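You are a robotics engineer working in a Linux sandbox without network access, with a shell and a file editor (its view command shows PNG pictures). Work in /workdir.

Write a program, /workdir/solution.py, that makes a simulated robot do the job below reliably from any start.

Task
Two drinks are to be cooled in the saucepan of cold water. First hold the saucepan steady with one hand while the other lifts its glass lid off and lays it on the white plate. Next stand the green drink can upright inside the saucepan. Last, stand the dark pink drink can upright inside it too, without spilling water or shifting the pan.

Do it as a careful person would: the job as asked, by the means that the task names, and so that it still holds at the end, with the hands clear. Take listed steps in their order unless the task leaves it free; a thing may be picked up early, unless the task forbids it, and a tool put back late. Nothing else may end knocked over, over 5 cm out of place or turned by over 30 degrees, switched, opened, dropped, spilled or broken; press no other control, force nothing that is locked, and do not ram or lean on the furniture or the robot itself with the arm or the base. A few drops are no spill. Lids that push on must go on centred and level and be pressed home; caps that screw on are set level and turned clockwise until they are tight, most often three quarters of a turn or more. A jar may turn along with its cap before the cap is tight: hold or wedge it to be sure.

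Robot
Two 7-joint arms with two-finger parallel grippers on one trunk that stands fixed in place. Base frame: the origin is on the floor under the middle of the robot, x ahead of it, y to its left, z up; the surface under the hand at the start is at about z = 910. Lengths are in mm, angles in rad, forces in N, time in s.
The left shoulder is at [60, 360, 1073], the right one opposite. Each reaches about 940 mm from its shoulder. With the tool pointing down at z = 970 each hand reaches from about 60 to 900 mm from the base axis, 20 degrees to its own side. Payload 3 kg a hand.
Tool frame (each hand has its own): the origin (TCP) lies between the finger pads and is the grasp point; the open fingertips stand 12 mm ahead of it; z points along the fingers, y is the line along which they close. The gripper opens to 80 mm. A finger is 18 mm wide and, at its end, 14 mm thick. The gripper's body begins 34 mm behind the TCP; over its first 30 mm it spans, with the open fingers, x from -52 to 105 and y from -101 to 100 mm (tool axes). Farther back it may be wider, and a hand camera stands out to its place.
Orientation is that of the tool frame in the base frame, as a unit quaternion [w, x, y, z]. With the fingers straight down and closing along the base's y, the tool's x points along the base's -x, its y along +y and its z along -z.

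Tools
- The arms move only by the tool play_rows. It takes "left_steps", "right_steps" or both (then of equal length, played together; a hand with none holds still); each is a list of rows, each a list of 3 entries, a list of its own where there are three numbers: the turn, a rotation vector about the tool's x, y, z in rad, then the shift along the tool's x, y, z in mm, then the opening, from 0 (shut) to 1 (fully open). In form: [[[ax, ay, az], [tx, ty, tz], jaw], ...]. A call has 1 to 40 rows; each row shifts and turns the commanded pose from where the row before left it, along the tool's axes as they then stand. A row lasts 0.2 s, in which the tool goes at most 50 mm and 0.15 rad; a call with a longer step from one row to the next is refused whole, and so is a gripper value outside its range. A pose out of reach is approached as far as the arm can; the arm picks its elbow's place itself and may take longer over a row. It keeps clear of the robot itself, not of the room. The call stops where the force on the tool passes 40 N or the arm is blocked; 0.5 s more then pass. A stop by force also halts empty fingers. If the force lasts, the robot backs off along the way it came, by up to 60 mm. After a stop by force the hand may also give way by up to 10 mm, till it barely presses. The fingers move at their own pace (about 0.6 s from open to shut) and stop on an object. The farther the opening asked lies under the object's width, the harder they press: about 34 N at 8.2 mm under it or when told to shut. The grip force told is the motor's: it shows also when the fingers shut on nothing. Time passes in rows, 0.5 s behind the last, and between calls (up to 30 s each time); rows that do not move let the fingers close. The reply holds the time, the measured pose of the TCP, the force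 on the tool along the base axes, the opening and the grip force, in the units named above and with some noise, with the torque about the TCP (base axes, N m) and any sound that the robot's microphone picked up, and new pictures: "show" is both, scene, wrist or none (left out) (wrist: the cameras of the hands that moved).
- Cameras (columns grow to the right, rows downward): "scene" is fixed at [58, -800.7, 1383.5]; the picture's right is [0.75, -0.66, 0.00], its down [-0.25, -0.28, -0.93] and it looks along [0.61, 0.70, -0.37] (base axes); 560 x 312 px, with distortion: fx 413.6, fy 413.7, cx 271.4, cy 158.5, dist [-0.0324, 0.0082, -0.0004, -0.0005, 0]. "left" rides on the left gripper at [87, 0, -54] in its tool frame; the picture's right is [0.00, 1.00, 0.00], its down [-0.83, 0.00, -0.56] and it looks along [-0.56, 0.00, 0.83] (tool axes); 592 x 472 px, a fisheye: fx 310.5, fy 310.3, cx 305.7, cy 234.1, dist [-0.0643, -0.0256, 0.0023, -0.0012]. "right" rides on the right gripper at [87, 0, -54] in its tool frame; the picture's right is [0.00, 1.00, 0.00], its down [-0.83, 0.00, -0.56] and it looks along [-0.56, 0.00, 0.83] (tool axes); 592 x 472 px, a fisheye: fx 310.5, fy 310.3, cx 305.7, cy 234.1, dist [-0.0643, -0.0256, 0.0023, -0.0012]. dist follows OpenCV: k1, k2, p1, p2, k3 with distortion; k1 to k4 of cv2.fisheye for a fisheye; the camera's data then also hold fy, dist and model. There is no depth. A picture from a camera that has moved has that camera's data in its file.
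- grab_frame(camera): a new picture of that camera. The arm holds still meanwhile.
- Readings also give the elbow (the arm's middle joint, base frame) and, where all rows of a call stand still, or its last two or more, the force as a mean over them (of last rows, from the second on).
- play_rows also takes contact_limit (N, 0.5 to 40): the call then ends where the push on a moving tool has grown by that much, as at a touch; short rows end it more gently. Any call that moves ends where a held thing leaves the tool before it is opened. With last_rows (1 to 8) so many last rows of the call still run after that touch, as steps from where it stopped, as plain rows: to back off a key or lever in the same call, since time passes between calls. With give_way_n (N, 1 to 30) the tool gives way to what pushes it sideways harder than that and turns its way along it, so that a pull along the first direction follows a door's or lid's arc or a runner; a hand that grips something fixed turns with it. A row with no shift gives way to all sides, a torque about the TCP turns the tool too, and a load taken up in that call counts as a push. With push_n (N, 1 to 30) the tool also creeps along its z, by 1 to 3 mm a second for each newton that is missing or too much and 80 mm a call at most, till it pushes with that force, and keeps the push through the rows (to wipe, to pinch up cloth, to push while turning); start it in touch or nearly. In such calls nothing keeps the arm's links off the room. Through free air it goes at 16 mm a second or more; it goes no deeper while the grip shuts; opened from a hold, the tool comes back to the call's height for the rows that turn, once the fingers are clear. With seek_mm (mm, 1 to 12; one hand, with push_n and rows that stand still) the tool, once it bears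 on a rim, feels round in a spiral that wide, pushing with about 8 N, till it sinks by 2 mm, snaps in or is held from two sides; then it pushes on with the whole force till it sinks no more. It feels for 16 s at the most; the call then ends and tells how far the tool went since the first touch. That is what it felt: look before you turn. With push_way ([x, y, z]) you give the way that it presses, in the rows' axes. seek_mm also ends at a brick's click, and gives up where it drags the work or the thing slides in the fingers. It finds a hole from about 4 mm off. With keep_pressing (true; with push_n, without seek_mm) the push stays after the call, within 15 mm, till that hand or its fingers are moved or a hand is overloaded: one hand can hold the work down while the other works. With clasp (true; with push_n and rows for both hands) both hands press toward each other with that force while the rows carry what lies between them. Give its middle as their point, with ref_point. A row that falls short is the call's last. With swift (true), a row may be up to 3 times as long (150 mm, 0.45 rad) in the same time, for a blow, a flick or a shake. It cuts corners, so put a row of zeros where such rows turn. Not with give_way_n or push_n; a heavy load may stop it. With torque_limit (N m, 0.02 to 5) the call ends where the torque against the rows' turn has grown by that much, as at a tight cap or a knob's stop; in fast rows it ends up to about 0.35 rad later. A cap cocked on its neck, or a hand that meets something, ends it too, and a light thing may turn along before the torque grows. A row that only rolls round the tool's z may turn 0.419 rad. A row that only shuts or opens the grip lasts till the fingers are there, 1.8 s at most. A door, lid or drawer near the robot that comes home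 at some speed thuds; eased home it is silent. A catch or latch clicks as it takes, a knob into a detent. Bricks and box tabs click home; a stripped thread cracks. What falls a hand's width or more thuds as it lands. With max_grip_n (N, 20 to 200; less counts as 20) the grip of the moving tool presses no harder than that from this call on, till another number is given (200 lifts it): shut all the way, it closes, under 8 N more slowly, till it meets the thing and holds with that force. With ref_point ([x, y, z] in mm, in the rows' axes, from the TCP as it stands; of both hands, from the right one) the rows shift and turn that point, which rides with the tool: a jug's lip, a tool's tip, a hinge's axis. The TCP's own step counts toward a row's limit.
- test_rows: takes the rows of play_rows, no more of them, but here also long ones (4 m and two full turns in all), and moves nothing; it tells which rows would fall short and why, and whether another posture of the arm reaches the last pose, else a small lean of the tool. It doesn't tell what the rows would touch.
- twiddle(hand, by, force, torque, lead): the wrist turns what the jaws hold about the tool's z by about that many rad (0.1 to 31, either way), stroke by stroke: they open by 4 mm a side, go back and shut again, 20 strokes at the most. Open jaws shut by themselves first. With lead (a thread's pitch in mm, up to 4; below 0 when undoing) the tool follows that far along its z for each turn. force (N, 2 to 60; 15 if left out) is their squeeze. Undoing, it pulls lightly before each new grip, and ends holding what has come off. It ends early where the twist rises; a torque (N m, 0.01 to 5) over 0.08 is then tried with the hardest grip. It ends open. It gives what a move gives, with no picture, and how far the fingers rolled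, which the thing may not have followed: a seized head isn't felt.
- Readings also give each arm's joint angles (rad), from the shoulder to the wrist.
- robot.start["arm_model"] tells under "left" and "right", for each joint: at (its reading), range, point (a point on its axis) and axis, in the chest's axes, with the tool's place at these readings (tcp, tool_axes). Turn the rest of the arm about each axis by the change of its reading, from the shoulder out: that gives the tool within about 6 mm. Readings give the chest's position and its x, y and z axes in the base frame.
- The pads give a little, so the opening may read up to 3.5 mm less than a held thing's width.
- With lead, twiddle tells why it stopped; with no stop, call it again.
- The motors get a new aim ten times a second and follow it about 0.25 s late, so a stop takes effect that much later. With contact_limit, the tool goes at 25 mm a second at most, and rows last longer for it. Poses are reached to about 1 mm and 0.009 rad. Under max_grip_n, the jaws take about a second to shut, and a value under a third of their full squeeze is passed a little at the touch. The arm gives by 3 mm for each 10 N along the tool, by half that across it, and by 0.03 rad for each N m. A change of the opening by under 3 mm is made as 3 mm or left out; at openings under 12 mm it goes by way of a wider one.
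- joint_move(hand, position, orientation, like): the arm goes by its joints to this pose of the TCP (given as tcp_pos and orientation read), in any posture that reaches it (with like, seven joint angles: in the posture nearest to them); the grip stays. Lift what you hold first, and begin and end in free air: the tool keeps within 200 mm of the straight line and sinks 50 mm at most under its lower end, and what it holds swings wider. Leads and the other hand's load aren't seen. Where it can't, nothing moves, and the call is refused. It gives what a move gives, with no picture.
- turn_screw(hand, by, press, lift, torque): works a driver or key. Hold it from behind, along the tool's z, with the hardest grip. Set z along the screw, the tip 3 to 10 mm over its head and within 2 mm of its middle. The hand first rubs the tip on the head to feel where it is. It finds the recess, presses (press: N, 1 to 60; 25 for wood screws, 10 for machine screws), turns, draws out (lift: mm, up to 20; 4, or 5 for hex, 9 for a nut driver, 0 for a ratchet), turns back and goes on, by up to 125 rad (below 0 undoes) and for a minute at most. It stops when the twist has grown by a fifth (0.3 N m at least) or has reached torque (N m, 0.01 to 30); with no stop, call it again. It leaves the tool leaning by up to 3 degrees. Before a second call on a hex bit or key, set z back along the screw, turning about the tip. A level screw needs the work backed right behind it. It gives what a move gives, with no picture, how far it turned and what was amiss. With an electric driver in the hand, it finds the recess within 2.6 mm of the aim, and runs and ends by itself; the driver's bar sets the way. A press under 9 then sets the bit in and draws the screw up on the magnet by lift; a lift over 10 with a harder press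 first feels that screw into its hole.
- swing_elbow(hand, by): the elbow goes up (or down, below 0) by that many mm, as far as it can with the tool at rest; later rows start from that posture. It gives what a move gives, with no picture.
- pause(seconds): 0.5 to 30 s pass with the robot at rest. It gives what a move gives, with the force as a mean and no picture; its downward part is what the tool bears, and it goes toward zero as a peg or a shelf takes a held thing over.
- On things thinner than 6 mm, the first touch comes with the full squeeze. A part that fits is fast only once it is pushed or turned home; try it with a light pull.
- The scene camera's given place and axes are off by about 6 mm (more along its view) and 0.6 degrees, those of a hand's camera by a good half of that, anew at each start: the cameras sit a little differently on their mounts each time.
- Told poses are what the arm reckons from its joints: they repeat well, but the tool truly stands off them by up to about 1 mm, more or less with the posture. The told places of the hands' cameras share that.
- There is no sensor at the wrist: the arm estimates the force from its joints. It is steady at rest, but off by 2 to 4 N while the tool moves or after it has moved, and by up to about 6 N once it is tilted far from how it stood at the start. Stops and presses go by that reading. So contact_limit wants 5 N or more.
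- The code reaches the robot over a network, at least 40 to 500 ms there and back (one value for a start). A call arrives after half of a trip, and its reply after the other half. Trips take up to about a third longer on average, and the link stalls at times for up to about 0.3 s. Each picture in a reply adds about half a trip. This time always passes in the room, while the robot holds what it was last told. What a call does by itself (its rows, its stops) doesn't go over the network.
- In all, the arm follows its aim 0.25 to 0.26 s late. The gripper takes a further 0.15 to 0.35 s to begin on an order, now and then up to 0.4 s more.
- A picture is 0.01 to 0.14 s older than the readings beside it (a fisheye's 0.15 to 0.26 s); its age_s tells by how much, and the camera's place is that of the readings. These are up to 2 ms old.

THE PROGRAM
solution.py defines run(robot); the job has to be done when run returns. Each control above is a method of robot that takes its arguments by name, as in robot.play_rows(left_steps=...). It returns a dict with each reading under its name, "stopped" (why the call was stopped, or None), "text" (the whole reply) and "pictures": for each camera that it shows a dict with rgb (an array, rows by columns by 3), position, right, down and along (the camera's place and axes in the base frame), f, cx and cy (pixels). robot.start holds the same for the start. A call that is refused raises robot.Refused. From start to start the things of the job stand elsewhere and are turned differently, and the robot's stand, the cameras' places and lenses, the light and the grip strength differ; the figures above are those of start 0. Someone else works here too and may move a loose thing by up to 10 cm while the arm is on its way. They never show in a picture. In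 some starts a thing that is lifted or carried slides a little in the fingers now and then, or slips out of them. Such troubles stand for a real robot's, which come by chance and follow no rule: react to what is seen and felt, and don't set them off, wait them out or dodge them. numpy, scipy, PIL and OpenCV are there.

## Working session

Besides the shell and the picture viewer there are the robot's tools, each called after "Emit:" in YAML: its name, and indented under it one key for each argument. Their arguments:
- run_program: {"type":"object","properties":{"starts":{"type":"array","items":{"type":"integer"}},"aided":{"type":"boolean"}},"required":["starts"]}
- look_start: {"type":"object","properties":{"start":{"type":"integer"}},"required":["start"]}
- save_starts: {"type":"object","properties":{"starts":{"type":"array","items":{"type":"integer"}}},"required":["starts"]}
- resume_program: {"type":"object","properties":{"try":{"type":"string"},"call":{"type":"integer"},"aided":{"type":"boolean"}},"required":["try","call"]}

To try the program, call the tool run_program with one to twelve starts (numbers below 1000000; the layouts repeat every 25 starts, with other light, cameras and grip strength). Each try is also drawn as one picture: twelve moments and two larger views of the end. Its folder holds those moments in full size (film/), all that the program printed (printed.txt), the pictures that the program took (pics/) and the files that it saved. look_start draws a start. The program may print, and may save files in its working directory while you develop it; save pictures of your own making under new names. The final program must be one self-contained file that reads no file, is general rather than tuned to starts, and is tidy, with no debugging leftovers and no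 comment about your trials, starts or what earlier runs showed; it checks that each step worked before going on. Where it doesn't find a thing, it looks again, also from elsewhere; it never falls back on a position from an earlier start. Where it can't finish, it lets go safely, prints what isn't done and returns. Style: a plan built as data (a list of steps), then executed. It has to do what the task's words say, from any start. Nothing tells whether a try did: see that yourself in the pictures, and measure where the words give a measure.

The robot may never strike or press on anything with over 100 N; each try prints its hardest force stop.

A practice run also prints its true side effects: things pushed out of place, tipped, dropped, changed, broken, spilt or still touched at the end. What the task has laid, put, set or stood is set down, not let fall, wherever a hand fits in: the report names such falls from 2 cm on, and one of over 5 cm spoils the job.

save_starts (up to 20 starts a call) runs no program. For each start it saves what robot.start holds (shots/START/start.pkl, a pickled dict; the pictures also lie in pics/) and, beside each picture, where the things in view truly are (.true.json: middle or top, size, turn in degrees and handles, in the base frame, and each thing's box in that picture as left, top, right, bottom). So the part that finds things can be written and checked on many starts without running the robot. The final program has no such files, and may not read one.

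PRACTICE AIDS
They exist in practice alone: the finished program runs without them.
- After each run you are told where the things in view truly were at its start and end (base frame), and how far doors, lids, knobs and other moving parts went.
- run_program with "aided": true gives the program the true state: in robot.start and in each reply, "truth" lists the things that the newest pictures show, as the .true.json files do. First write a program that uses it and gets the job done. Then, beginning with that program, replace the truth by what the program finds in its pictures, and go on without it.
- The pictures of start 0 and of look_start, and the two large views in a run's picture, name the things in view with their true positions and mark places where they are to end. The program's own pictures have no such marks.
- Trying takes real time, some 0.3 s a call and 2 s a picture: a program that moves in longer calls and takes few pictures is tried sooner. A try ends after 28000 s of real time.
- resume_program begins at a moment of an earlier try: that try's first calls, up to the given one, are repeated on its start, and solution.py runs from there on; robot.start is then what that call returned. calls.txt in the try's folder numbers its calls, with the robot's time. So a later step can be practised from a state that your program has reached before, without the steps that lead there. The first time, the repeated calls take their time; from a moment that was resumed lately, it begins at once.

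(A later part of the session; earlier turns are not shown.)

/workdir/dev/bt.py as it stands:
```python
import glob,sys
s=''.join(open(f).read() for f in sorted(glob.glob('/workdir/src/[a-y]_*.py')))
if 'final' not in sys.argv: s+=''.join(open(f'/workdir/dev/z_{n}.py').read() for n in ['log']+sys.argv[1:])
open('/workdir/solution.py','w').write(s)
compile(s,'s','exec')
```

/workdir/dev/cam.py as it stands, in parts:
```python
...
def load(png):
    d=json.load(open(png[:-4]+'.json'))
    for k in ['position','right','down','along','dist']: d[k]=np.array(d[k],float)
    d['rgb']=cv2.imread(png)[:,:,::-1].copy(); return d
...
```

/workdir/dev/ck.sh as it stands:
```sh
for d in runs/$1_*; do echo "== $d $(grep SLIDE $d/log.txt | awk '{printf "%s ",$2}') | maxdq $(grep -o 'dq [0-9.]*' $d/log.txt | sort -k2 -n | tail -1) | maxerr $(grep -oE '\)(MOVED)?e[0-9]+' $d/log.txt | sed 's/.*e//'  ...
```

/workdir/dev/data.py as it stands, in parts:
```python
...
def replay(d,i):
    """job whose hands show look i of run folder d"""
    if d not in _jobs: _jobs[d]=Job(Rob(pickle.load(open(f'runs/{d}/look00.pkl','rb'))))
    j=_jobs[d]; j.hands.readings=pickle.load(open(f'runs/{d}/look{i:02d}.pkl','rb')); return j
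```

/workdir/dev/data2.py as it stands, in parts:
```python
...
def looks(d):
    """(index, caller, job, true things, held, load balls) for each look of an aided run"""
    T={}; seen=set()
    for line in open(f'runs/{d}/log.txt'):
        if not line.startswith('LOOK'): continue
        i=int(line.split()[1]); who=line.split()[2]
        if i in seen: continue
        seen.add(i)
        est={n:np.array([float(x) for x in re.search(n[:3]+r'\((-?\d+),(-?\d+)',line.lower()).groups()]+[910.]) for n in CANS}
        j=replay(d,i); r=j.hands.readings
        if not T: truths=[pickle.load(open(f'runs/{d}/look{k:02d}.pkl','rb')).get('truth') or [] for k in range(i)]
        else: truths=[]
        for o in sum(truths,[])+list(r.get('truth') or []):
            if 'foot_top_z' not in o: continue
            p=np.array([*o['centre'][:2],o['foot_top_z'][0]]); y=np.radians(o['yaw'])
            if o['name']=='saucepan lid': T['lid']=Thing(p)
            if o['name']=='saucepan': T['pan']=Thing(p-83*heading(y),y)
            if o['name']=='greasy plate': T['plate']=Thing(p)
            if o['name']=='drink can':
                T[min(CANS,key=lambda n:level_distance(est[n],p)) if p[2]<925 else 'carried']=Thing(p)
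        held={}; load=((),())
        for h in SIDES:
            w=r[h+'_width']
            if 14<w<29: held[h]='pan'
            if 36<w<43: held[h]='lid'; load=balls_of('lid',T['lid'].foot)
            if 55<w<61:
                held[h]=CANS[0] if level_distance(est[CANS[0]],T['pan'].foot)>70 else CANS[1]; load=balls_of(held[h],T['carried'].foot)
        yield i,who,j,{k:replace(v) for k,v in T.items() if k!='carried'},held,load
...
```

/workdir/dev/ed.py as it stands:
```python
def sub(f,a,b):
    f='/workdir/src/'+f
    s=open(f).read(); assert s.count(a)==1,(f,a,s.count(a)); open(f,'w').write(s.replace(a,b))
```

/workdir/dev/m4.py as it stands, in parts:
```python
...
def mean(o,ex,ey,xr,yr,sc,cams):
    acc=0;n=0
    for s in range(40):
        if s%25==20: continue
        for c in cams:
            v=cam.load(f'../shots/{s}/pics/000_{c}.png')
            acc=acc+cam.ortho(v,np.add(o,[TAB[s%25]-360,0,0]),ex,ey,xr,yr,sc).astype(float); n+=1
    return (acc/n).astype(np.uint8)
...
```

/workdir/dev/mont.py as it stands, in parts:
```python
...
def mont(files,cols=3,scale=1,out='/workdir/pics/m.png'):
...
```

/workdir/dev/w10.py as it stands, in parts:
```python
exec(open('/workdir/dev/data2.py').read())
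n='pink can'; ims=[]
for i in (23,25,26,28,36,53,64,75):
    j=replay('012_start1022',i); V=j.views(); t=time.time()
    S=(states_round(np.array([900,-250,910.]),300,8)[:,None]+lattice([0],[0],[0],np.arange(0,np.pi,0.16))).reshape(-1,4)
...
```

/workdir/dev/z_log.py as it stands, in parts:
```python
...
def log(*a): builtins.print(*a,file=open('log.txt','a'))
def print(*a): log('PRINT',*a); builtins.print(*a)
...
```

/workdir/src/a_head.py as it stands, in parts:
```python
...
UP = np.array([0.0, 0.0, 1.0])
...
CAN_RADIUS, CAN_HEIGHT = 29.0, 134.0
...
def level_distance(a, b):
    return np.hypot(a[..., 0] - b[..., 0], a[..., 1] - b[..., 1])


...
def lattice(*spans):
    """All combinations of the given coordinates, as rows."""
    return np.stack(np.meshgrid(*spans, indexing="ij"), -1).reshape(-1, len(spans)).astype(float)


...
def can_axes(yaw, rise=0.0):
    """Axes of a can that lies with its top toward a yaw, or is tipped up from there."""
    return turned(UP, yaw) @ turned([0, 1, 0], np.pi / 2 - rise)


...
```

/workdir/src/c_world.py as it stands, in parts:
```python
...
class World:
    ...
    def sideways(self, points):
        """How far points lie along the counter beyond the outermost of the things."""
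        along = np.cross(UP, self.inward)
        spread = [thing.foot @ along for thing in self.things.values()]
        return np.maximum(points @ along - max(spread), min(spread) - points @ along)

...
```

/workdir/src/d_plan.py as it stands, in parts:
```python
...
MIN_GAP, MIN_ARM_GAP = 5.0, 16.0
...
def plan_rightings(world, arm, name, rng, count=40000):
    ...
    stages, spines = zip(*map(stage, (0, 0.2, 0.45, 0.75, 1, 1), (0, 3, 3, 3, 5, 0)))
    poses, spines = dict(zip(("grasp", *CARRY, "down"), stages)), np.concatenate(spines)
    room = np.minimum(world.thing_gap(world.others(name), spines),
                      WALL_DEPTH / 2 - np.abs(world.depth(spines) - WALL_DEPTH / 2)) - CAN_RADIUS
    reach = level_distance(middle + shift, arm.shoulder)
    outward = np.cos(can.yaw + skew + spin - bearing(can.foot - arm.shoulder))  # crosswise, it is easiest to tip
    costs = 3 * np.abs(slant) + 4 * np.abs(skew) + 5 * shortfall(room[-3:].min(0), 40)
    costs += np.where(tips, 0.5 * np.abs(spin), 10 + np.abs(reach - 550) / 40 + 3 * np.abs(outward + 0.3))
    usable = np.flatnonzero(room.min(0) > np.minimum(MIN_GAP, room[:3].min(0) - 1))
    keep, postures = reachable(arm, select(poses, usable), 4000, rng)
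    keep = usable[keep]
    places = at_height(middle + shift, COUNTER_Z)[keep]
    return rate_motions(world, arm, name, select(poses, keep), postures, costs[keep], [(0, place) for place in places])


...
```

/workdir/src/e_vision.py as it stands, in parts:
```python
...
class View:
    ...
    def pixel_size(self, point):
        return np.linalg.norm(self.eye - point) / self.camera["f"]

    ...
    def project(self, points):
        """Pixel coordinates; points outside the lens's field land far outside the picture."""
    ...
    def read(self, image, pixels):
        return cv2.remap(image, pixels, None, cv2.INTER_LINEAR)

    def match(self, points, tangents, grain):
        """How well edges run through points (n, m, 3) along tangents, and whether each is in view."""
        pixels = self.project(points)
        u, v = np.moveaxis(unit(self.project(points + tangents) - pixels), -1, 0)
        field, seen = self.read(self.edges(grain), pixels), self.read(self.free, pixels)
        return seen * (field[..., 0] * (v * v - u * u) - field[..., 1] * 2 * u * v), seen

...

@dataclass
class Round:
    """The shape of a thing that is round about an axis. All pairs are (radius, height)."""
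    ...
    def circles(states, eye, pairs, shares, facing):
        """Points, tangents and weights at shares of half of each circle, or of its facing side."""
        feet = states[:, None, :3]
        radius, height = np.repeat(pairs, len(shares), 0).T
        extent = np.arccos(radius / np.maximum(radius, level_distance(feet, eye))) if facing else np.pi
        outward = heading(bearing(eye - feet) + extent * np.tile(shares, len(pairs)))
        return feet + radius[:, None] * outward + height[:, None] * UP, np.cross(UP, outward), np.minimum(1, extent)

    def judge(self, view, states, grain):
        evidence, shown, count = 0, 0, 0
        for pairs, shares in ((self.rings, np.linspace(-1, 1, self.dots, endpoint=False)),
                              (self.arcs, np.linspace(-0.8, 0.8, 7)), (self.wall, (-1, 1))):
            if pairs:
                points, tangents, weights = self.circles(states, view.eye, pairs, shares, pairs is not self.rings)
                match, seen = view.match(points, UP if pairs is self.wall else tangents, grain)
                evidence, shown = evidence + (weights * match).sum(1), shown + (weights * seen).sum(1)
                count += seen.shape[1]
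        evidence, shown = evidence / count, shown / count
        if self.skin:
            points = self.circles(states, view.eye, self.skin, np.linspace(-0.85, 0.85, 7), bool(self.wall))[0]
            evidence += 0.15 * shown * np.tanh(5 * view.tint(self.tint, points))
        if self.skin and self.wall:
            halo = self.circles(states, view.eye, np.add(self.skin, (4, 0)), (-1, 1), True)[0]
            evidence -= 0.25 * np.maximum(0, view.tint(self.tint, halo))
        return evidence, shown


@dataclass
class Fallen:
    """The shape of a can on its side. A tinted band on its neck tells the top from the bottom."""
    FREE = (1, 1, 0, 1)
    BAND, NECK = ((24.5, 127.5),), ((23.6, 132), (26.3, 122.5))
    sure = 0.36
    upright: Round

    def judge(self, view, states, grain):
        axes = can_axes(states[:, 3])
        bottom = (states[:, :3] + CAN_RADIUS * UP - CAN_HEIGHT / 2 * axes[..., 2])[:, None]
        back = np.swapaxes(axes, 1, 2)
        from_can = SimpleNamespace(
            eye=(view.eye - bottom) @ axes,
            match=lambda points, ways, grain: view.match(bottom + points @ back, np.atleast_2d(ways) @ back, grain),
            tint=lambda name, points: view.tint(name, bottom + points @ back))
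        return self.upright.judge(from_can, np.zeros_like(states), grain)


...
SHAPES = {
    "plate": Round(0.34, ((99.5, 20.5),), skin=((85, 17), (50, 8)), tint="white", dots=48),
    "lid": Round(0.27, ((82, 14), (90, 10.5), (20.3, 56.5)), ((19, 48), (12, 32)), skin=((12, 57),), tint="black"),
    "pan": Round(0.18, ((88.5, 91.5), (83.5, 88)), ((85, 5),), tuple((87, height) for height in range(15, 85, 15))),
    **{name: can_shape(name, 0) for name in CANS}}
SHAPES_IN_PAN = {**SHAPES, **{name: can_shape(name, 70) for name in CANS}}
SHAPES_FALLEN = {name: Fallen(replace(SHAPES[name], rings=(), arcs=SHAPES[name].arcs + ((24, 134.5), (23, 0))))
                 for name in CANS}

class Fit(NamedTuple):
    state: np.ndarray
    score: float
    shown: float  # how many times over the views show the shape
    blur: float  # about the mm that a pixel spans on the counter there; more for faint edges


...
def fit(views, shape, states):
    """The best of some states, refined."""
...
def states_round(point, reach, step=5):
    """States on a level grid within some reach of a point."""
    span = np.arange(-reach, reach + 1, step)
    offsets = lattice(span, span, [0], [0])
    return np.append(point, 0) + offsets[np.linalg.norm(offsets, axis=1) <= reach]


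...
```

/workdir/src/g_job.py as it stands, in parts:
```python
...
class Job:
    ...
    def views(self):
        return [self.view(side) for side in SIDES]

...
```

```bash
cd /workdir && for d in runs/014_*; do grep -E "TRUE|set_right|PRINT|PLAN_MOVE|lower" $d/log.txt | grep -B1 -A3 set_right | cut -c1-130; done; cp runs/014_start0/film.png pics/m.png
```

```text
PLAN_MOVE left green can c16.4 lean10 sl1 cam0.2
  179.9 set_right l [780.5, 323.3, 946.6] F [-1.6, 1.2, -2.8] w 57.2 30.3    
  182.2 lower l [780.5, 323.0, 943.8] F [-2.5, -1.3, -3.1] w 57.2 29.9  STOP stopped in row 7 (left hand): the force   
TRUE 17 green can [777.0, 362.0, 941.0] 1.676 88 -176.0
PLAN_MOVE left green can c1.3 lean24 sl0 cam0.4
  236.1 set_right l [779.1, 333.9, 1022.4] F [-2.6, 0.7, -3.8] w 57.2 33.9    
  238.6 lower l [779.5, 334.0, 1017.9] F [-2.6, -0.9, -4.8] w 57.2 33.6  STOP stopped in row 8 (left hand): the force   
TRUE 25 green can [780.0, 338.0, 977.0] 1.490 0 130.0
PLAN_MOVE right pink can c2.6 lean23 sl-8 cam0.4
--
PLAN_MOVE right pink can c2.8 lean22 sl-10 cam0.3
  380.2 set_right r [740.0, -44.8, 1020.9] F [0.0, -0.4, -3.7] w 57.7 34.4    
  382.5 lower r [739.8, -44.8, 1017.6] F [0.1, -1.1, -2.5] w 57.7 34.3  STOP stopped in row 7 (right hand): the force  
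TRUE 40 pink can [740.0, -41.0, 977.0] -1.339 0 -22.0
PLAN_MOVE right green can c4.2 lean40 sl13 cam0.6
  149.5 set_right r [818.9, -148.0, 1028.8] F [1.6, 1.0, 1.7] w 57.8 17.6    
  151.3 lower r [820.2, -148.4, 1028.8] F [1.5, 1.5, 2.8] w 57.8 17.1  STOP stopped in row 5 (right hand): the force  
TRUE 16 green can [834.0, -154.0, 977.0] 2.534 0 170.0
PLAN_MOVE right pink can c5.0 lean22 sl12 cam0.3
--
PLAN_MOVE right pink can c4.2 lean17 sl0 cam0.3
  294.5 set_right r [732.8, -36.7, 1021.0] F [-0.2, 2.2, -1.7] w 57.3 20.8    
  296.4 lower r [733.4, -36.8, 1019.8] F [-0.1, 1.6, -2.2] w 57.3 20.9  STOP stopped in row 6 (right hand): the force  
TRUE 31 pink can [741.0, -44.0, 977.0] 2.410 0 129.0
```

View /workdir/pics/m.png

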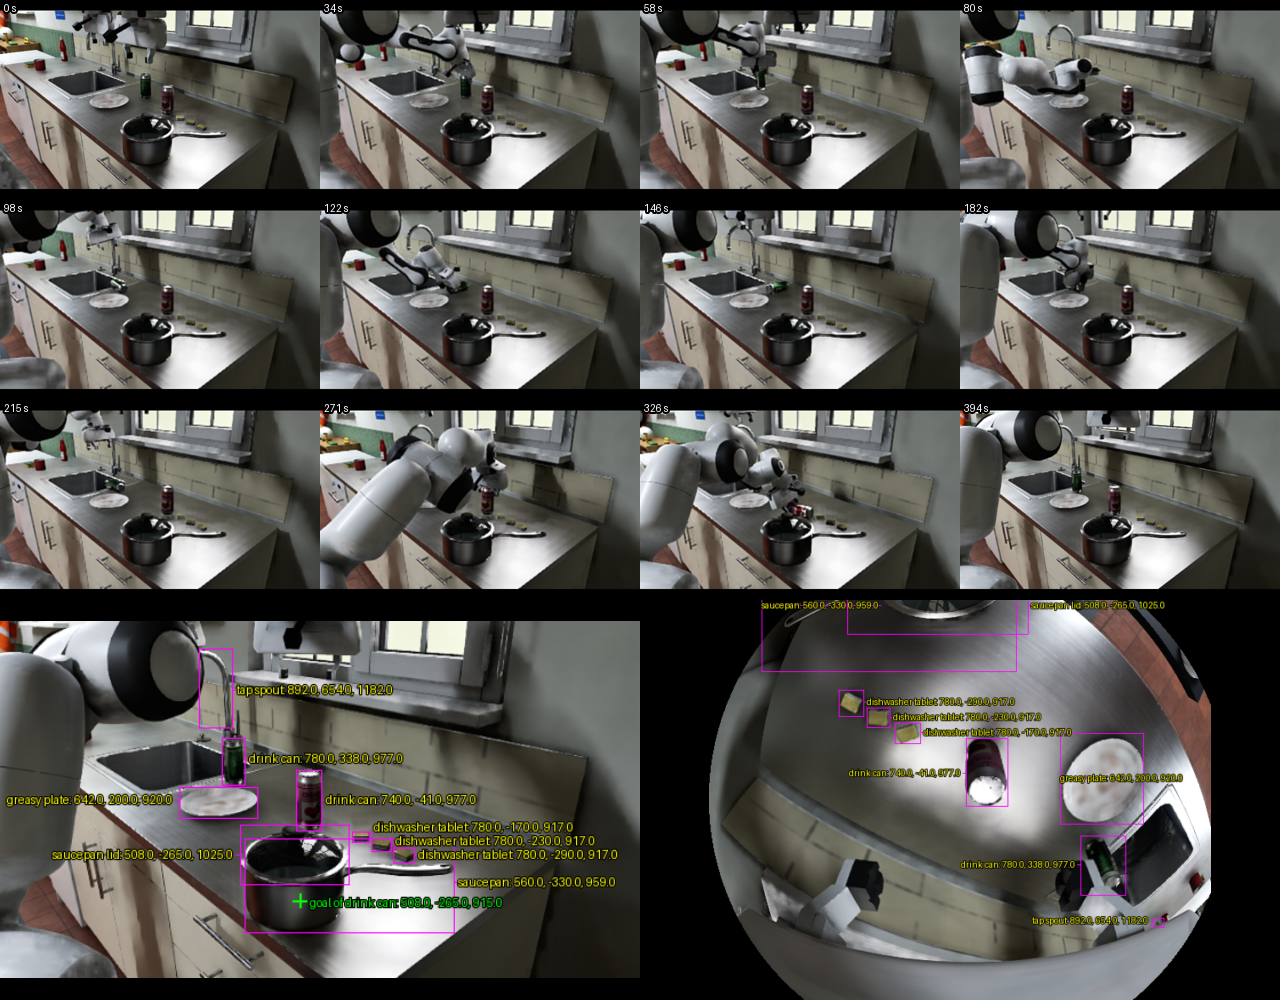

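```bash
cd /workdir && cat > /tmp/e6.py <<'EOF'
import sys; sys.path.insert(0,'/workdir/dev')
from ed import sub
sub('d_plan.py','''    usable = np.flatnonzero(room.min(0) > np.minimum(MIN_GAP, room[:3].min(0) - 1))
''','''    passes = room.min(0) > np.minimum(MIN_GAP, room[:3].min(0) - 1)
    usable = np.flatnonzero(passes & (world.sideways(middle + shift) < 15))
''')
EOF
python3 /tmp/e6.py; python3 dev/bt.py lay collect
```

```text
(no output)
```

Emit:
run_program:
  starts: [5,9,11,17,19,38]
  aided: true

```text
start 5: the program ran to its end; ended at 368 s after 163 calls; force stops 0; side effects: none; picture: runs/015_start5/film.png
truly, at the start (base frame, mm): saucepan middle [503.0, -315.0, 959.0], turned -180.0 degrees; saucepan lid middle [586.0, -315.0, 1025.0], turned -180.0 degrees; greasy plate middle [489.0, 122.0, 920.0], turned 101.0 degrees; drink can middle [737.0, 260.0, 977.0], turned 63.0 degrees; saucepan top [586.0, -315.0, 915.0], turned -180.0 degrees; drink can middle [892.0, -49.0, 977.0], turned 5.0 degrees; dishwasher tablet middle [730.0, -230.0, 917.0], turned 115.0 degrees; dishwasher tablet middle [730.0, -290.0, 917.0], turned 90.0 degrees; dishwasher tablet middle [730.0, -170.0, 917.0], turned 140.0 degrees
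truly, at the end (base frame, mm): saucepan middle [503.0, -315.0, 959.0], turned -180.0 degrees; saucepan lid middle [586.0, -315.0, 1025.0], turned -180.0 degrees; greasy plate middle [489.0, 122.0, 920.0], turned 101.0 degrees; drink can middle [652.0, 352.0, 977.0], turned 106.0 degrees; saucepan top [586.0, -315.0, 915.0], turned -180.0 degrees; drink can middle [742.0, -156.0, 977.0], turned -47.0 degrees; dishwasher tablet middle [706.0, -185.0, 917.0], turned 123.0 degrees; dishwasher tablet middle [730.0, -230.0, 917.0], turned 115.0 degrees; dishwasher tablet middle [730.0, -290.0, 917.0], turned 90.0 degrees; tap spout middle [842.0, 654.0, 1182.0], turned to 0.0 degrees (shut 0.0, open 60.0)
truly, parts that move: tap spout turns from 0 (shut) to 60 (open) degrees: 0 at the start, 0 to 0 on the way, 0 at the end; tap lever turns from 0 (shut) to 40 (open) degrees: -0 at the start, -0 to -0 on the way, -0 at the end; top kitchen sink unit drawer slides from 0 (shut) to 475 (open) mm: 0 at the start, 0 to 0 on the way, 0 at the end; second kitchen sink unit drawer slides from 0 (shut) to 475 (open) mm: 0 at the start, 0 to 0 on the way, 0 at the end

start 9: the program ran to its end; ended at 329 s after 145 calls; force stops 0; side effects: can lime tipped; picture: runs/015_start9/film.png
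truly, at the start (base frame, mm): saucepan middle [604.0, -268.0, 959.0], turned -107.0 degrees; saucepan lid middle [629.0, -189.0, 1025.0], turned -108.0 degrees; greasy plate middle [562.0, 263.0, 920.0], turned 142.0 degrees; drink can middle [902.0, 368.0, 977.0], turned -115.0 degrees; saucepan top [629.0, -189.0, 915.0], turned -107.0 degrees; drink can middle [864.0, 35.0, 977.0], turned 173.0 degrees; dishwasher tablet middle [780.0, -241.0, 917.0], turned 90.0 degrees; dishwasher tablet middle [780.0, -181.0, 917.0], turned 115.0 degrees; dishwasher tablet middle [780.0, -121.0, 917.0], turned 140.0 degrees
truly, at the end (base frame, mm): saucepan middle [604.0, -268.0, 959.0], turned -107.0 degrees; saucepan lid middle [629.0, -189.0, 1025.0], turned -108.0 degrees; greasy plate middle [562.0, 263.0, 920.0], turned 142.0 degrees; drink can middle [738.0, 321.0, 939.0], turned 24.0 degrees; saucepan top [629.0, -189.0, 915.0], turned -107.0 degrees; drink can middle [778.0, -4.0, 977.0], turned 172.0 degrees
truly, parts that move: tap spout turns from 0 (shut) to 60 (open) degrees: 0 at the start, 0 to 0 on the way, 0 at the end; tap lever turns from 0 (shut) to 40 (open) degrees: -0 at the start, -0 to -0 on the way, -0 at the end; top kitchen sink unit drawer slides from 0 (shut) to 475 (open) mm: 0 at the start, 0 to 0 on the way, 0 at the end; second kitchen sink unit drawer slides from 0 (shut) to 475 (open) mm: 0 at the start, 0 to 0 on the way, 0 at the end
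TROUBLE the grip on the green can is not sound

start 11: the program ran to its end; ended at 217 s after 77 calls; force stops 0; side effects: none; picture: runs/015_start11/film.png
truly, at the start (base frame, mm): saucepan middle [449.0, -103.0, 959.0], turned -104.0 degrees; saucepan lid middle [468.0, -22.0, 1025.0], turned -104.0 degrees; greasy plate middle [620.0, 223.0, 920.0], turned -1.0 degrees; drink can middle [744.0, 36.0, 977.0], turned -59.0 degrees; saucepan top [468.0, -22.0, 915.0], turned -104.0 degrees; drink can middle [739.0, -126.0, 977.0], turned -89.0 degrees; dishwasher tablet middle [730.0, -220.0, 917.0], turned 140.0 degrees; dishwasher tablet middle [730.0, -280.0, 917.0], turned 115.0 degrees; dishwasher tablet middle [730.0, -340.0, 917.0], turned 90.0 degrees
truly, at the end (base frame, mm): saucepan middle [449.0, -103.0, 959.0], turned -104.0 degrees; saucepan lid middle [468.0, -22.0, 1025.0], turned -104.0 degrees; greasy plate middle [620.0, 223.0, 920.0], turned -1.0 degrees; drink can middle [744.0, 36.0, 977.0], turned -58.0 degrees; saucepan top [468.0, -22.0, 915.0], turned -104.0 degrees; drink can middle [639.0, -190.0, 977.0], turned -72.0 degrees; dishwasher tablet middle [730.0, -220.0, 917.0], turned 140.0 degrees; dishwasher tablet middle [730.0, -280.0, 917.0], turned 115.0 degrees; dishwasher tablet middle [730.0, -340.0, 917.0], turned 90.0 degrees; top kitchen sink unit drawer middle [616.0, -198.0, 786.0], slid to 0.0 (shut 0.0, open 475.0)
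truly, parts that move: top kitchen sink unit drawer slides from 0 (shut) to 475 (open) mm: 0 at the start, 0 to 0 on the way, 0 at the end; second kitchen sink unit drawer slides from 0 (shut) to 475 (open) mm: 0 at the start, 0 to 0 on the way, 0 at the end; third kitchen sink unit drawer slides from 0 (shut) to 475 (open) mm: 0 at the start, 0 to 0 on the way, 0 at the end
TROUBLE the green can has slid in the fingers

start 17: the program ran to its end; ended at 343 s after 151 calls; force stops 0; side effects: none; picture: runs/015_start17/film.png
truly, at the start (base frame, mm): saucepan middle [522.0, -347.0, 959.0], turned -119.0 degrees; saucepan lid middle [562.0, -274.0, 1025.0], turned -119.0 degrees; greasy plate middle [688.0, 203.0, 920.0], turned 131.0 degrees; drink can middle [923.0, 152.0, 977.0], turned 109.0 degrees; saucepan top [562.0, -274.0, 915.0], turned -119.0 degrees; drink can middle [794.0, 18.0, 977.0], turned 92.0 degrees; dishwasher tablet middle [780.0, -341.0, 917.0], turned 90.0 degrees; dishwasher tablet middle [780.0, -281.0, 917.0], turned 115.0 degrees; dishwasher tablet middle [780.0, -221.0, 917.0], turned 140.0 degrees
truly, at the end (base frame, mm): saucepan middle [522.0, -347.0, 959.0], turned -119.0 degrees; saucepan lid middle [562.0, -274.0, 1025.0], turned -119.0 degrees; greasy plate middle [688.0, 203.0, 920.0], turned 131.0 degrees; drink can middle [861.0, 181.0, 977.0], turned 105.0 degrees; saucepan top [562.0, -274.0, 915.0], turned -119.0 degrees; drink can middle [705.0, 35.0, 977.0], turned 121.0 degrees
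truly, parts that move: tap lever turns from 0 (shut) to 40 (open) degrees: -0 at the start, -0 to -0 on the way, -0 at the end; tap spout turns from 0 (shut) to 60 (open) degrees: 0 at the start, 0 to 0 on the way, 0 at the end; top kitchen sink unit drawer slides from 0 (shut) to 475 (open) mm: 0 at the start, 0 to 0 on the way, 0 at the end

start 19: the program ran to its end; ended at 383 s after 162 calls; force stops 0; side effects: none; picture: runs/015_start19/film.png
truly, at the start (base frame, mm): saucepan middle [386.0, -132.0, 959.0], turned 148.0 degrees; saucepan lid middle [457.0, -176.0, 1025.0], turned 148.0 degrees; greasy plate middle [466.0, 260.0, 920.0], turned 102.0 degrees; drink can middle [778.0, 231.0, 977.0], turned -102.0 degrees; saucepan top [457.0, -176.0, 915.0], turned 148.0 degrees; drink can middle [779.0, -1.0, 977.0], turned -74.0 degrees; dishwasher tablet middle [630.0, -240.0, 917.0], turned 90.0 degrees; dishwasher tablet middle [630.0, -180.0, 917.0], turned 115.0 degrees; dishwasher tablet middle [630.0, -120.0, 917.0], turned 140.0 degrees
truly, at the end (base frame, mm): saucepan middle [386.0, -132.0, 959.0], turned 148.0 degrees; saucepan lid middle [457.0, -176.0, 1025.0], turned 148.0 degrees; greasy plate middle [466.0, 260.0, 920.0], turned 102.0 degrees; drink can middle [725.0, 239.0, 977.0], turned -95.0 degrees; saucepan top [457.0, -176.0, 915.0], turned 148.0 degrees; drink can middle [619.0, 106.0, 977.0], turned -67.0 degrees; dishwasher tablet middle [630.0, -120.0, 917.0], turned 140.0 degrees
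truly, parts that move: tap lever turns from 0 (shut) to 40 (open) degrees: -0 at the start, -0 to -0 on the way, -0 at the end; tap spout turns from 0 (shut) to 60 (open) degrees: 0 at the start, 0 to 0 on the way, 0 at the end; kitchen window handle turns from 0 (shut) to 90 (open) degrees: 0 at the start, 0 to 0 on the way, 0 at the end; kitchen window sash turns from 0 (shut) to 80 (open) degrees: 0 at the start, 0 to 0 on the way, 0 at the end; top kitchen sink unit drawer slides from 0 (shut) to 475 (open) mm: 0 at the start, 0 to 0 on the way, 0 at the end; second kitchen sink unit drawer slides from 0 (shut) to 475 (open) mm: 0 at the start, 0 to 0 on the way, 0 at the end

start 38: the program ran to its end; ended at 386 s after 177 calls; force stops 0; side effects: none; picture: runs/015_start38/film.png
truly, at the start (base frame, mm): saucepan middle [591.0, -155.0, 959.0], turned 10.0 degrees; saucepan lid middle [509.0, -171.0, 1025.0], turned 11.0 degrees; greasy plate middle [631.0, 223.0, 920.0], turned 180.0 degrees; drink can middle [801.0, 339.0, 977.0], turned -126.0 degrees; saucepan top [509.0, -170.0, 915.0], turned 10.0 degrees; drink can middle [833.0, -16.0, 977.0], turned 3.0 degrees; dishwasher tablet middle [830.0, -231.0, 917.0], turned 115.0 degrees; dishwasher tablet middle [830.0, -291.0, 917.0], turned 90.0 degrees; dishwasher tablet middle [830.0, -171.0, 917.0], turned 140.0 degrees
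truly, at the end (base frame, mm): saucepan middle [591.0, -155.0, 959.0], turned 10.0 degrees; saucepan lid middle [509.0, -171.0, 1025.0], turned 11.0 degrees; greasy plate middle [631.0, 223.0, 920.0], turned 180.0 degrees; drink can middle [802.0, 289.0, 977.0], turned -132.0 degrees; saucepan top [509.0, -170.0, 915.0], turned 10.0 degrees; drink can middle [549.0, 15.0, 977.0], turned 32.0 degrees
truly, parts that move: tap spout turns from 0 (shut) to 60 (open) degrees: 0 at the start, 0 to 0 on the way, 0 at the end; tap lever turns from 0 (shut) to 40 (open) degrees: -0 at the start, -0 to -0 on the way, -0 at the end; top kitchen sink unit drawer slides from 0 (shut) to 475 (open) mm: 0 at the start, 0 to 0 on the way, 0 at the end; second kitchen sink unit drawer slides from 0 (shut) to 475 (open) mm: 0 at the start, 0 to 0 on the way, 0 at the end
```

```bash
cd /workdir && grep -B32 "PRINT TROUBLE" runs/015_start9/log.txt | grep -vE "travel|^LOOK" | cut -c1-130; grep -B6 -A4 "PRINT TROUBLE" runs/015_start11/log.txt | cut -c1-130; grep -h TRUE runs/01[45]*/log.txt | cut -c1-100 | awk '$(NF-1)>5'; sh dev/ck.sh 015 0 | grep -v ==
```

```text
  135.0 close_in l [860.1, 346.9, 1001.7] F [-1.0, 0.2, -0.6] w 79.5 0.0    
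  140.3 close_in l [887.5, 319.9, 941.9] F [-2.7, 1.6, 0.6] w 79.5 0.0    
  142.3 close_in l [886.7, 318.9, 942.3] F [-2.3, 1.3, -0.9] w 79.5 0.0    
  144.1 grip l [886.5, 319.0, 942.2] F [-2.1, 1.0, -0.6] w 57.7 23.8    
  148.3 set_right l [766.9, 275.0, 947.7] F [-0.7, 1.2, -3.3] w 57.7 24.1    
  150.7 lower l [766.4, 274.8, 942.1] F [-1.5, 0.9, -1.1] w 57.7 23.8  STOP stopped in row 9 (left hand): the force   
  152.3 grip l [766.5, 274.6, 942.3] F [-2.3, 0.4, 0.3] w 79.9 0.1    
  156.3 release l [746.9, 314.6, 1164.3] F [-3.3, 0.3, -1.6] w 79.9 0.0    
TRUE 17 green can [779.0, 232.0, 939.0] -1.295 90 -164.0
PLAN_MOVE left green can c3.6 lean23 sl14 cam0.3
  181.0 close_in l [779.2, 169.1, 1007.1] F [-0.7, 1.6, -0.5] w 79.9 0.0    
  186.2 close_in l [788.6, 194.0, 942.8] F [-1.9, 1.1, -0.4] w 79.9 0.0    
  188.2 close_in l [788.9, 193.7, 943.1] F [-0.9, 1.0, -0.7] w 79.9 0.2    
  190.3 grip l [789.3, 194.2, 942.7] F [-0.6, 2.0, 0.1] w 0.0 18.8    
PRINT TROUBLE the grip on the green can is not sound
LOOK 4 aim  LID(469,-25)e3 PLA(619,220)e3 GRE(745,36)e1 PIN(739,-128)e2 PAN(469,-25,-104d)e3
  50.0 close_in l [744.5, 35.5, 1017.8] F [0.5, -1.4, -0.7] w 80.0 0.0    
  51.9 grip l [744.6, 35.7, 1017.7] F [0.9, -0.9, -0.8] w 57.8 42.0    
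  56.1 carry l [744.6, 36.1, 1044.4] F [0.6, -1.1, -3.4] w 57.1 42.0    
SLIDE_BETWEEN 13.5
  61.3 lower l [744.3, 36.0, 1031.7] F [1.3, -1.9, -3.1] w 57.1 41.9  STOP stopped in row 14 (left hand): the force  
PRINT TROUBLE the green can has slid in the fingers
  62.9 grip r [561.6, -166.9, 1367.0] F [0.8, -0.9, 0.5] w 80.0 0.0    
  65.0 grip l [744.4, 36.0, 1031.7] F [1.3, -1.5, -0.5] w 80.0 0.2    
  68.9 release l [735.2, 72.4, 1184.8] F [0.6, -1.0, -0.1] w 80.0 0.0    
PLAN_MOVE left pink can c2.1 lean34 sl3 cam0.6
TRUE 8 green can [792.0, 337.0, 940.0] 1.426 88 170.0
TRUE 9 green can [868.0, 250.0, 939.0] -0.074 90 89.0
TRUE 17 green can [777.0, 362.0, 941.0] 1.676 88 -176.0
TRUE 32 pink can [746.0, -73.0, 939.0] 1.776 90 12.0
TRUE 8 green can [839.0, -121.0, 939.0] -1.829 90 165.0
TRUE 23 pink can [743.0, -26.0, 939.0] -1.624 90 -2.0
TRUE 13 pink can [637.0, -192.0, 939.0] -2.630 90 -61.0
TRUE 8 green can [868.0, 151.0, 939.0] 1.925 90 -160.0
TRUE 23 pink can [648.0, 2.0, 939.0] 1.119 90 154.0
TRUE 24 pink can [761.0, 54.0, 939.0] 0.937 90 144.0
TRUE 32 pink can [685.0, -6.0, 939.0] 1.151 90 156.0
TRUE 8 green can [729.0, 249.0, 939.0] 1.824 90 -166.0
TRUE 23 pink can [660.0, 10.0, 939.0] 1.634 90 4.0
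TRUE 24 pink can [753.0, 28.0, 939.0] 1.867 90 16.0
TRUE 32 pink can [617.0, 62.0, 939.0] 1.506 90 -2.0
TRUE 8 green can [803.0, 301.0, 939.0] -1.551 90 -179.0
TRUE 23 pink can [631.0, 22.0, 939.0] -2.252 90 -39.0
TRUE 24 pink can [719.0, -49.0, 939.0] -1.675 90 -10.0
TRUE 32 pink can [606.0, 4.0, 939.0] -2.079 90 -29.0
TRUE 40 pink can [563.0, 20.0, 939.0] -2.454 90 -50.0
TRUE 9 green can [650.0, 348.0, 941.0] 1.739 88 179.0
TRUE 24 pink can [705.0, -62.0, 939.0] -1.149 90 24.0
TRUE 25 pink can [831.0, -43.0, 939.0] -0.567 90 57.0
TRUE 33 pink can [722.0, -128.0, 939.0] -0.998 90 33.0
TRUE 8 green can [802.0, 253.0, 939.0] -1.678 90 174.0
TRUE 9 green can [912.0, 283.0, 939.0] -0.980 90 -146.0
TRUE 17 green can [779.0, 232.0, 939.0] -1.295 90 -164.0
TRUE 31 pink can [801.0, 20.0, 939.0] -2.447 90 129.0
```

```bash
cd /workdir && cat > dev/data3.py <<'EOF'
exec(open('/workdir/dev/data2.py').read())
def fallen_looks():
    for d in sorted(glob.glob('runs/01[45]_*')):
        d=os.path.basename(d); cur=None; done=set()
        for line in open(f'runs/{d}/log.txt'):
            w=line.split()
            if line.startswith('TRUE'): cur=(w[2]+' can',float(w[-3])) if float(w[-2])>45 else None; who='find'; k=0
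            elif line.startswith('LOOK'):
                who='find'
                if w[2]=='aim': k=k+1 if cur else 0; who='aim%d'%k
            else: continue
            i=int(w[1])
            if not cur or i in done: continue
            done.add(i); j=replay(d,i)
            C=[o for o in j.hands.readings['truth'] if o['name']=='drink can' and o['tilt']>45]
            if d=='015_start9' and cur[0]=='pink can': C=[o for o in C if o['centre'][1]<200]
            if not C: continue
            o=C[0]; y=max(np.radians(o['yaw'])+np.array([-1,1])*np.pi/2,key=lambda y:np.cos(y-cur[1]))
            yield d,i,who,j,cur[0],np.array([*o['centre'][:2],910,y])
    for i in range(23,60,4): yield '012_start1022',i,'find',replay('012_start1022',i),'pink can',np.array([918,-344,910,1.82-np.pi])
def crop(v,im,s,R=95):
    k=0.55/v.pixel_size(s[:3]+29*UP)*0+v.pixel_size(s[:3]+29*UP)/0.7; p=v.project(s[:3]+29*UP); n=int(R/0.7)
    return cv2.warpAffine(im,np.float32([[k,0,n-k*p[0]],[0,k,n-k*p[1]]]),(2*n,2*n),flags=cv2.INTER_CUBIC)
EOF
cat > dev/w11.py <<'EOF'
exec(open('/workdir/dev/data3.py').read())
ims=[]; seen=set()
for d,i,who,j,n,s in fallen_looks():
    if d=='015_start9' and n[0]=='g': print(i,who,s[:2],j.hands.readings['time_s'],end='; ')
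    if who in('aim1','aim2') and (d,n,who) not in seen and len(ims)<24:
        seen.add((d,n,who)); v=min(j.views(),key=lambda v:v.pixel_size(s[:3])); ims.append(crop(v,np.uint8(255*(v.camera['rgb'][:,:,::-1]/255)**.7),s))
mont(ims,6,1)
EOF
rm pics/m.png; OMP_NUM_THREADS=1 python3 dev/w11.py
```

```text
8 find [802. 253.] 87.8; 9 find [912. 283.] 115.7; 10 find [912. 283.] 118.1; 11 find [912. 283.] 120.3; 12 find [912. 283.] 123.0; 13 find [912. 283.] 125.3; 14 aim1 [912. 283.] 132.7; 15 aim2 [912. 283.] 135.9; 16 aim3 [912. 283.] 141.1; 17 find [779. 232.] 160.2; 18 find [779. 232.] 162.8; 19 find [779. 232.] 165.6; 20 find [779. 232.] 168.8; 21 find [779. 232.] 171.6; 22 aim1 [779. 232.] 178.7; 23 aim2 [738. 321.] 181.8; 24 aim3 [738. 321.] 187.0; 25 aim4 [738. 321.] 211.6; 26 aim5 [738. 321.] 214.0; 27 aim6 [738. 321.] 219.2; 
```

View /workdir/pics/m.png

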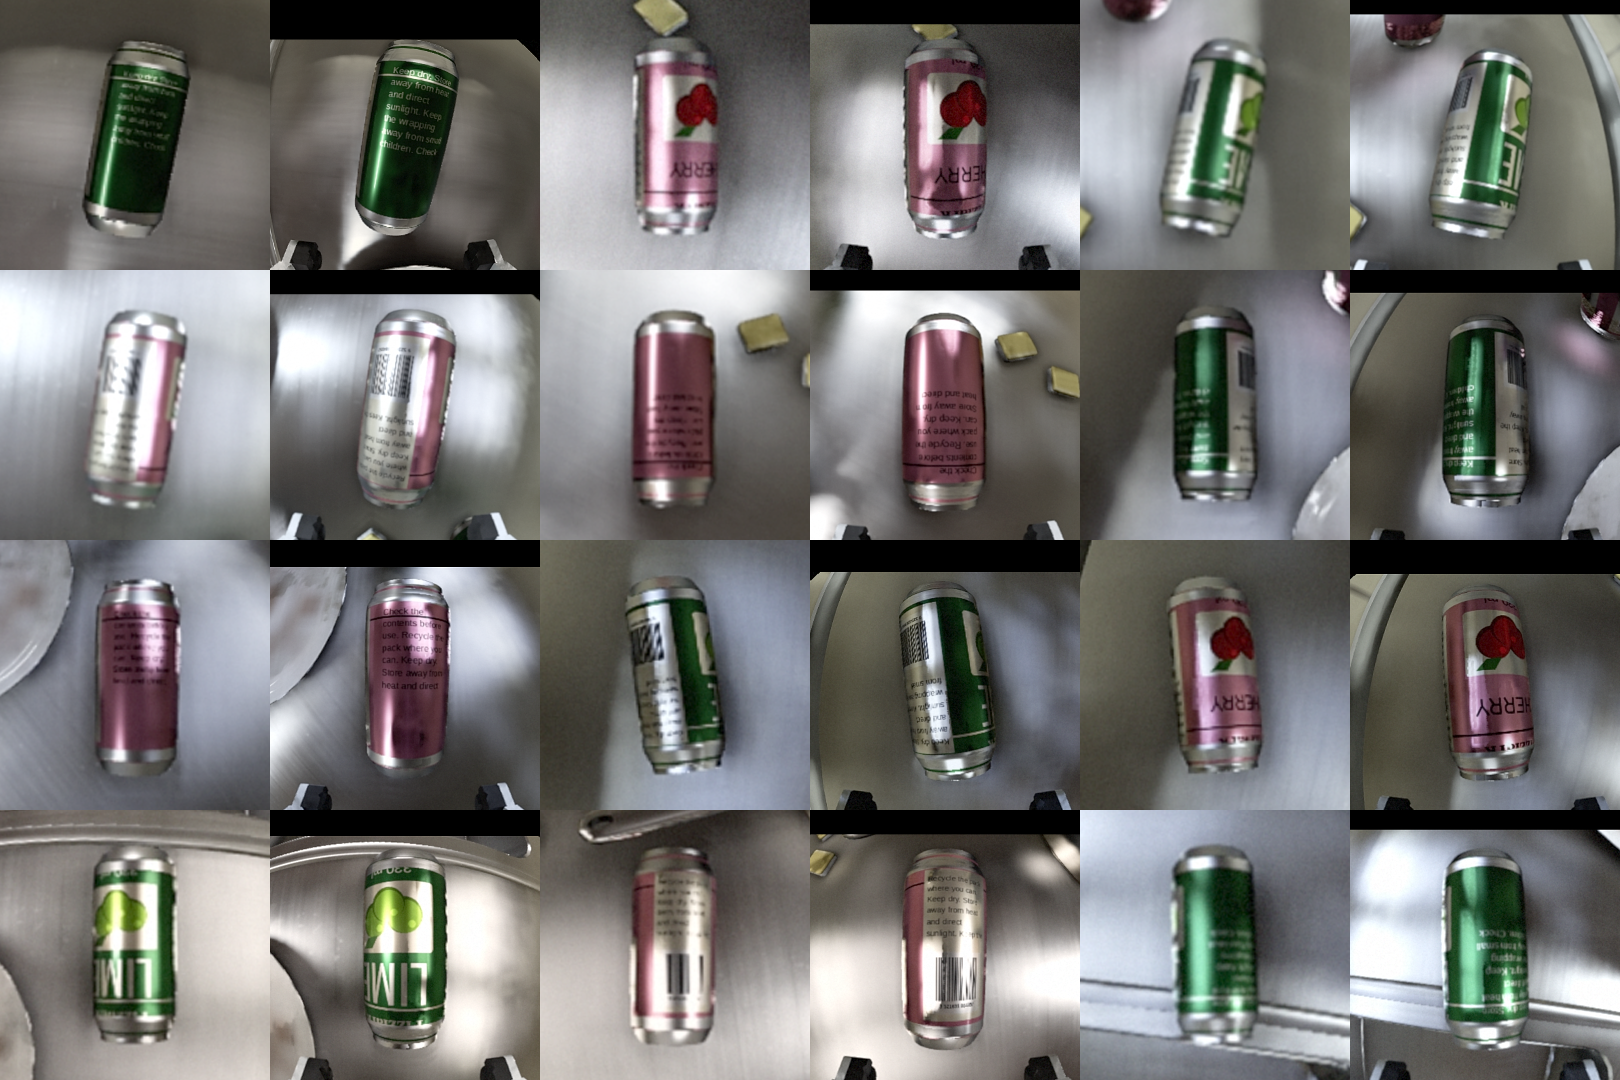

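```bash
cd /workdir && cat > dev/w12.py <<'EOF'
exec(open('/workdir/dev/data3.py').read())
hs=np.arange(-4,139,1.); rs=np.interp(hs,[0,9,12,115,118,129,131,135],[22,28,29,29,28.3,23.8,24,24]); A={}
ims=[]
for d,i,who,j,n,s in fallen_looks():
    if who not in('aim1','aim2'): continue
    v=min(j.views(),key=lambda v:v.pixel_size(s[:3])); ax=can_axes(s[3]); b=s[:3]+29*UP-67*ax[:,2]
    P,T,W=Round.circles(np.zeros((1,4)),(v.eye-b)@ax,list(zip(rs,hs)),np.linspace(-.8,.8,15),True)
    m,seen=v.match(b+P@ax.T,T@ax.T,0.5); m=m.reshape(len(hs),15).mean(1)
    A.setdefault(who,[]).append(m)
    c=v.read(v.camera['rgb'][:,:,::-1].copy(),v.project(b+P@ax.T)).reshape(len(hs),15,3)
    if who=='aim2': ims.append(cv2.resize(c[::-1],None,fx=4,fy=4,interpolation=0))
for who in A:
    M=np.array(A[who]); ref=M.mean(0)
    for it in range(3):
        sh=[max(range(-3,4),key=lambda k:np.roll(m,k)@ref) for m in M]; ref=np.mean([np.roll(m,k) for m,k in zip(M,sh)],0)
    print(who,sh); print(' '.join(f'{h:.0f}:{x*100:.0f}' for h,x in zip(hs,ref) if h<26 or h>98))
EOF
OMP_NUM_THREADS=1 python3 dev/w12.py
```

```text
aim1 [1, 0, 0, -2, -2, -3, 0, 0, -1, 0, 0, 0, 0, 0, 0, 1, 1, -2, 1, 0, 0, 1]
-4:4 -3:16 -2:28 -1:34 0:30 1:19 2:7 3:-2 4:-8 5:-9 6:-7 7:-2 8:9 9:22 10:30 11:29 12:17 13:-5 14:-24 15:-31 16:-20 17:5 18:26 19:28 20:16 21:3 22:-4 23:-11 24:-17 25:-16 99:-18 100:-22 101:-18 102:-7 103:5 104:8 105:3 106:10 107:5 108:-7 109:-12 110:-12 111:-10 112:-8 113:-1 114:10 115:11 116:6 117:7 118:9 119:4 120:-9 121:-19 122:-20 123:-9 124:6 125:9 126:1 127:7 128:12 129:5 130:-8 131:-12 132:6 133:25 134:31 135:23 136:8 137:1 138:1
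aim2 [1, 0, 0, -1, -2, -1, 0, 1, 0, 0, -1, 0, 0, 0, 1, 0, 1, 0, 0, 1, 1, 1]
-4:4 -3:7 -2:15 -1:26 0:24 1:15 2:11 3:9 4:9 5:8 6:8 7:8 8:11 9:16 10:29 11:34 12:26 13:7 14:-7 15:-11 16:-13 17:-6 18:24 19:32 20:8 21:1 22:2 23:-4 24:-8 25:-8 99:-0 100:-8 101:-13 102:-4 103:-7 104:10 105:22 106:24 107:9 108:-9 109:-3 110:-1 111:-4 112:-2 113:-10 114:-0 115:24 116:15 117:8 118:19 119:16 120:1 121:-2 122:-3 123:-3 124:-2 125:14 126:28 127:19 128:24 129:20 130:18 131:-6 132:-7 133:18 134:26 135:10 136:3 137:1 138:2
```

```bash
cd /workdir && cat > /tmp/e7.py <<'EOF'
import sys; sys.path.insert(0,'/workdir/dev')
from ed import sub
s=open('/workdir/src/e_vision.py').read()
a=s.index('@dataclass\nclass Fallen'); b=s.index('    def judge',a)
s=s[:a]+'''class Fallen:
    """The shape of a can on its side. The lines round its ends tell its top from its bottom."""
    FREE = (1, 1, 0, 1)
    LINES = ((22, -0.5), (28.6, 10.7), (29, 18.7), (29, 105.5), (29, 115.3), (24.8, 126.3), (24, 128.6), (24, 133.8))
    sure = 0.25

    def __init__(self, name):
        wall = tuple((CAN_RADIUS, height) for height in np.linspace(14, 116, 24))
        self.upright = Round(self.sure, (), self.LINES, wall, wall[2:-1:4], name.split()[0])

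'''+s[b:]
a=s.index('SHAPES_FALLEN ='); b=s.index('\n\nclass Fit')
s=s[:a]+s[b:]
open('/workdir/src/e_vision.py','w').write(s)
EOF
python3 /tmp/e7.py; cat > dev/w13.py <<'EOF'
exec(open('/workdir/dev/data3.py').read())
part=int(sys.argv[1]); out=[]
for k,(d,i,who,j,n,s) in enumerate(fallen_looks()):
    if k%2!=part or who>'aim3' and who!='find': continue
    V=j.views(); F=Fallen(n); a=fit(V,F,s[None]); b=fit(V,F,s[None]+[0,0,0,np.pi]); g=u=a
    if who=='find':
        S=(states_round(s[:3]+[33,-45,0],300,8)[:,None]+lattice([0],[0],[0],np.arange(0,np.pi,0.16))).reshape(-1,4)
        g=fit(V,F,S); u=fit(V,SHAPES[n],states_round(s[:3],300,7))
    out.append((d,i,who,n,s,*map(tuple,(a,b,g,u))))
pickle.dump(out,open(f'dev/w13_{part}.pkl','wb'))
EOF
cat > dev/w14.py <<'EOF'
exec(open('/workdir/dev/lib.py').read())
R=sorted(sum([pickle.load(open(f'dev/w13_{p}.pkl','rb')) for p in (0,1)],[]),key=lambda r:r[:2])
q=[0,5,20,50,95,100]
for who in ('find','aim1','aim2','aim3'):
    X=[r for r in R if r[2]==who]; print(who,len(X),'true',np.percentile([r[5][1] for r in X],q),'flipmargin',np.percentile([r[5][1]-r[6][1] for r in X],q),'err',np.percentile([level_distance(r[5][0],r[4]) for r in X],[50,100]))
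X=[r for r in R if r[2]=='find']
print('upright',np.percentile([r[8][1] for r in X],q),'margin',np.percentile([r[7][1]-r[8][1] for r in X],q))
for r in X:
    e=level_distance(r[7][0],r[4]); ey=abs(np.sin(r[7][0][3]-r[4][3]))
    if e>14 or ey>0.2 or r[5][1]<0.2 or r[8][1]>0.3: print(r[0],r[1],r[3],'e%.0f ey%.2f true %.2f sh%.1f found %.2f up %.2f'%(e,ey,r[5][1],r[5][2],r[7][1],r[8][1]))
EOF
(OMP_NUM_THREADS=1 python3 dev/w13.py 0 & OMP_NUM_THREADS=1 python3 dev/w13.py 1; wait) 2>&1 | tail; python3 dev/w14.py
```

```text
find 126 true [0.15 0.18 0.3  0.33 0.41 0.46] flipmargin [-0.03 -0.02 -0.    0.01  0.03  0.04] err [1.87 8.11]
aim1 22 true [0.3  0.3  0.32 0.36 0.42 0.43] flipmargin [-0.02 -0.02 -0.    0.01  0.03  0.03] err [1.29 8.29]
aim2 22 true [0.24 0.31 0.33 0.37 0.42 0.45] flipmargin [-0.01 -0.    0.01  0.03  0.05  0.07] err [0.77 3.62]
aim3 22 true [0.24 0.29 0.33 0.36 0.44 0.44] flipmargin [-0.    0.01  0.01  0.03  0.06  0.07] err [0.96 3.15]
upright [0.07 0.1  0.16 0.19 0.28 0.34] margin [-0.02  0.04  0.08  0.13  0.22  0.23]
012_start1022 23 pink can e7 ey0.05 true 0.19 sh2.0 found 0.19 up 0.13
012_start1022 27 pink can e7 ey0.09 true 0.18 sh2.0 found 0.16 up 0.11
012_start1022 31 pink can e254 ey0.23 true 0.15 sh2.0 found 0.17 up 0.09
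012_start1022 35 pink can e8 ey0.09 true 0.18 sh2.0 found 0.18 up 0.09
012_start1022 39 pink can e251 ey0.25 true 0.15 sh2.0 found 0.16 up 0.11
012_start1022 43 pink can e2 ey0.06 true 0.17 sh2.0 found 0.18 up 0.10
012_start1022 47 pink can e3 ey0.08 true 0.17 sh2.0 found 0.16 up 0.09
012_start1022 51 pink can e3 ey0.05 true 0.16 sh2.0 found 0.16 up 0.08
012_start1022 55 pink can e5 ey0.06 true 0.18 sh2.0 found 0.19 up 0.07
012_start1022 59 pink can e250 ey0.24 true 0.15 sh2.0 found 0.16 up 0.08
015_start11 13 pink can e4 ey0.01 true 0.46 sh2.0 found 0.46 up 0.30
015_start17 33 pink can e7 ey0.01 true 0.34 sh2.0 found 0.34 up 0.31
015_start17 34 pink can e3 ey0.01 true 0.34 sh2.0 found 0.33 up 0.34
015_start17 35 pink can e4 ey0.01 true 0.32 sh2.0 found 0.32 up 0.34
```

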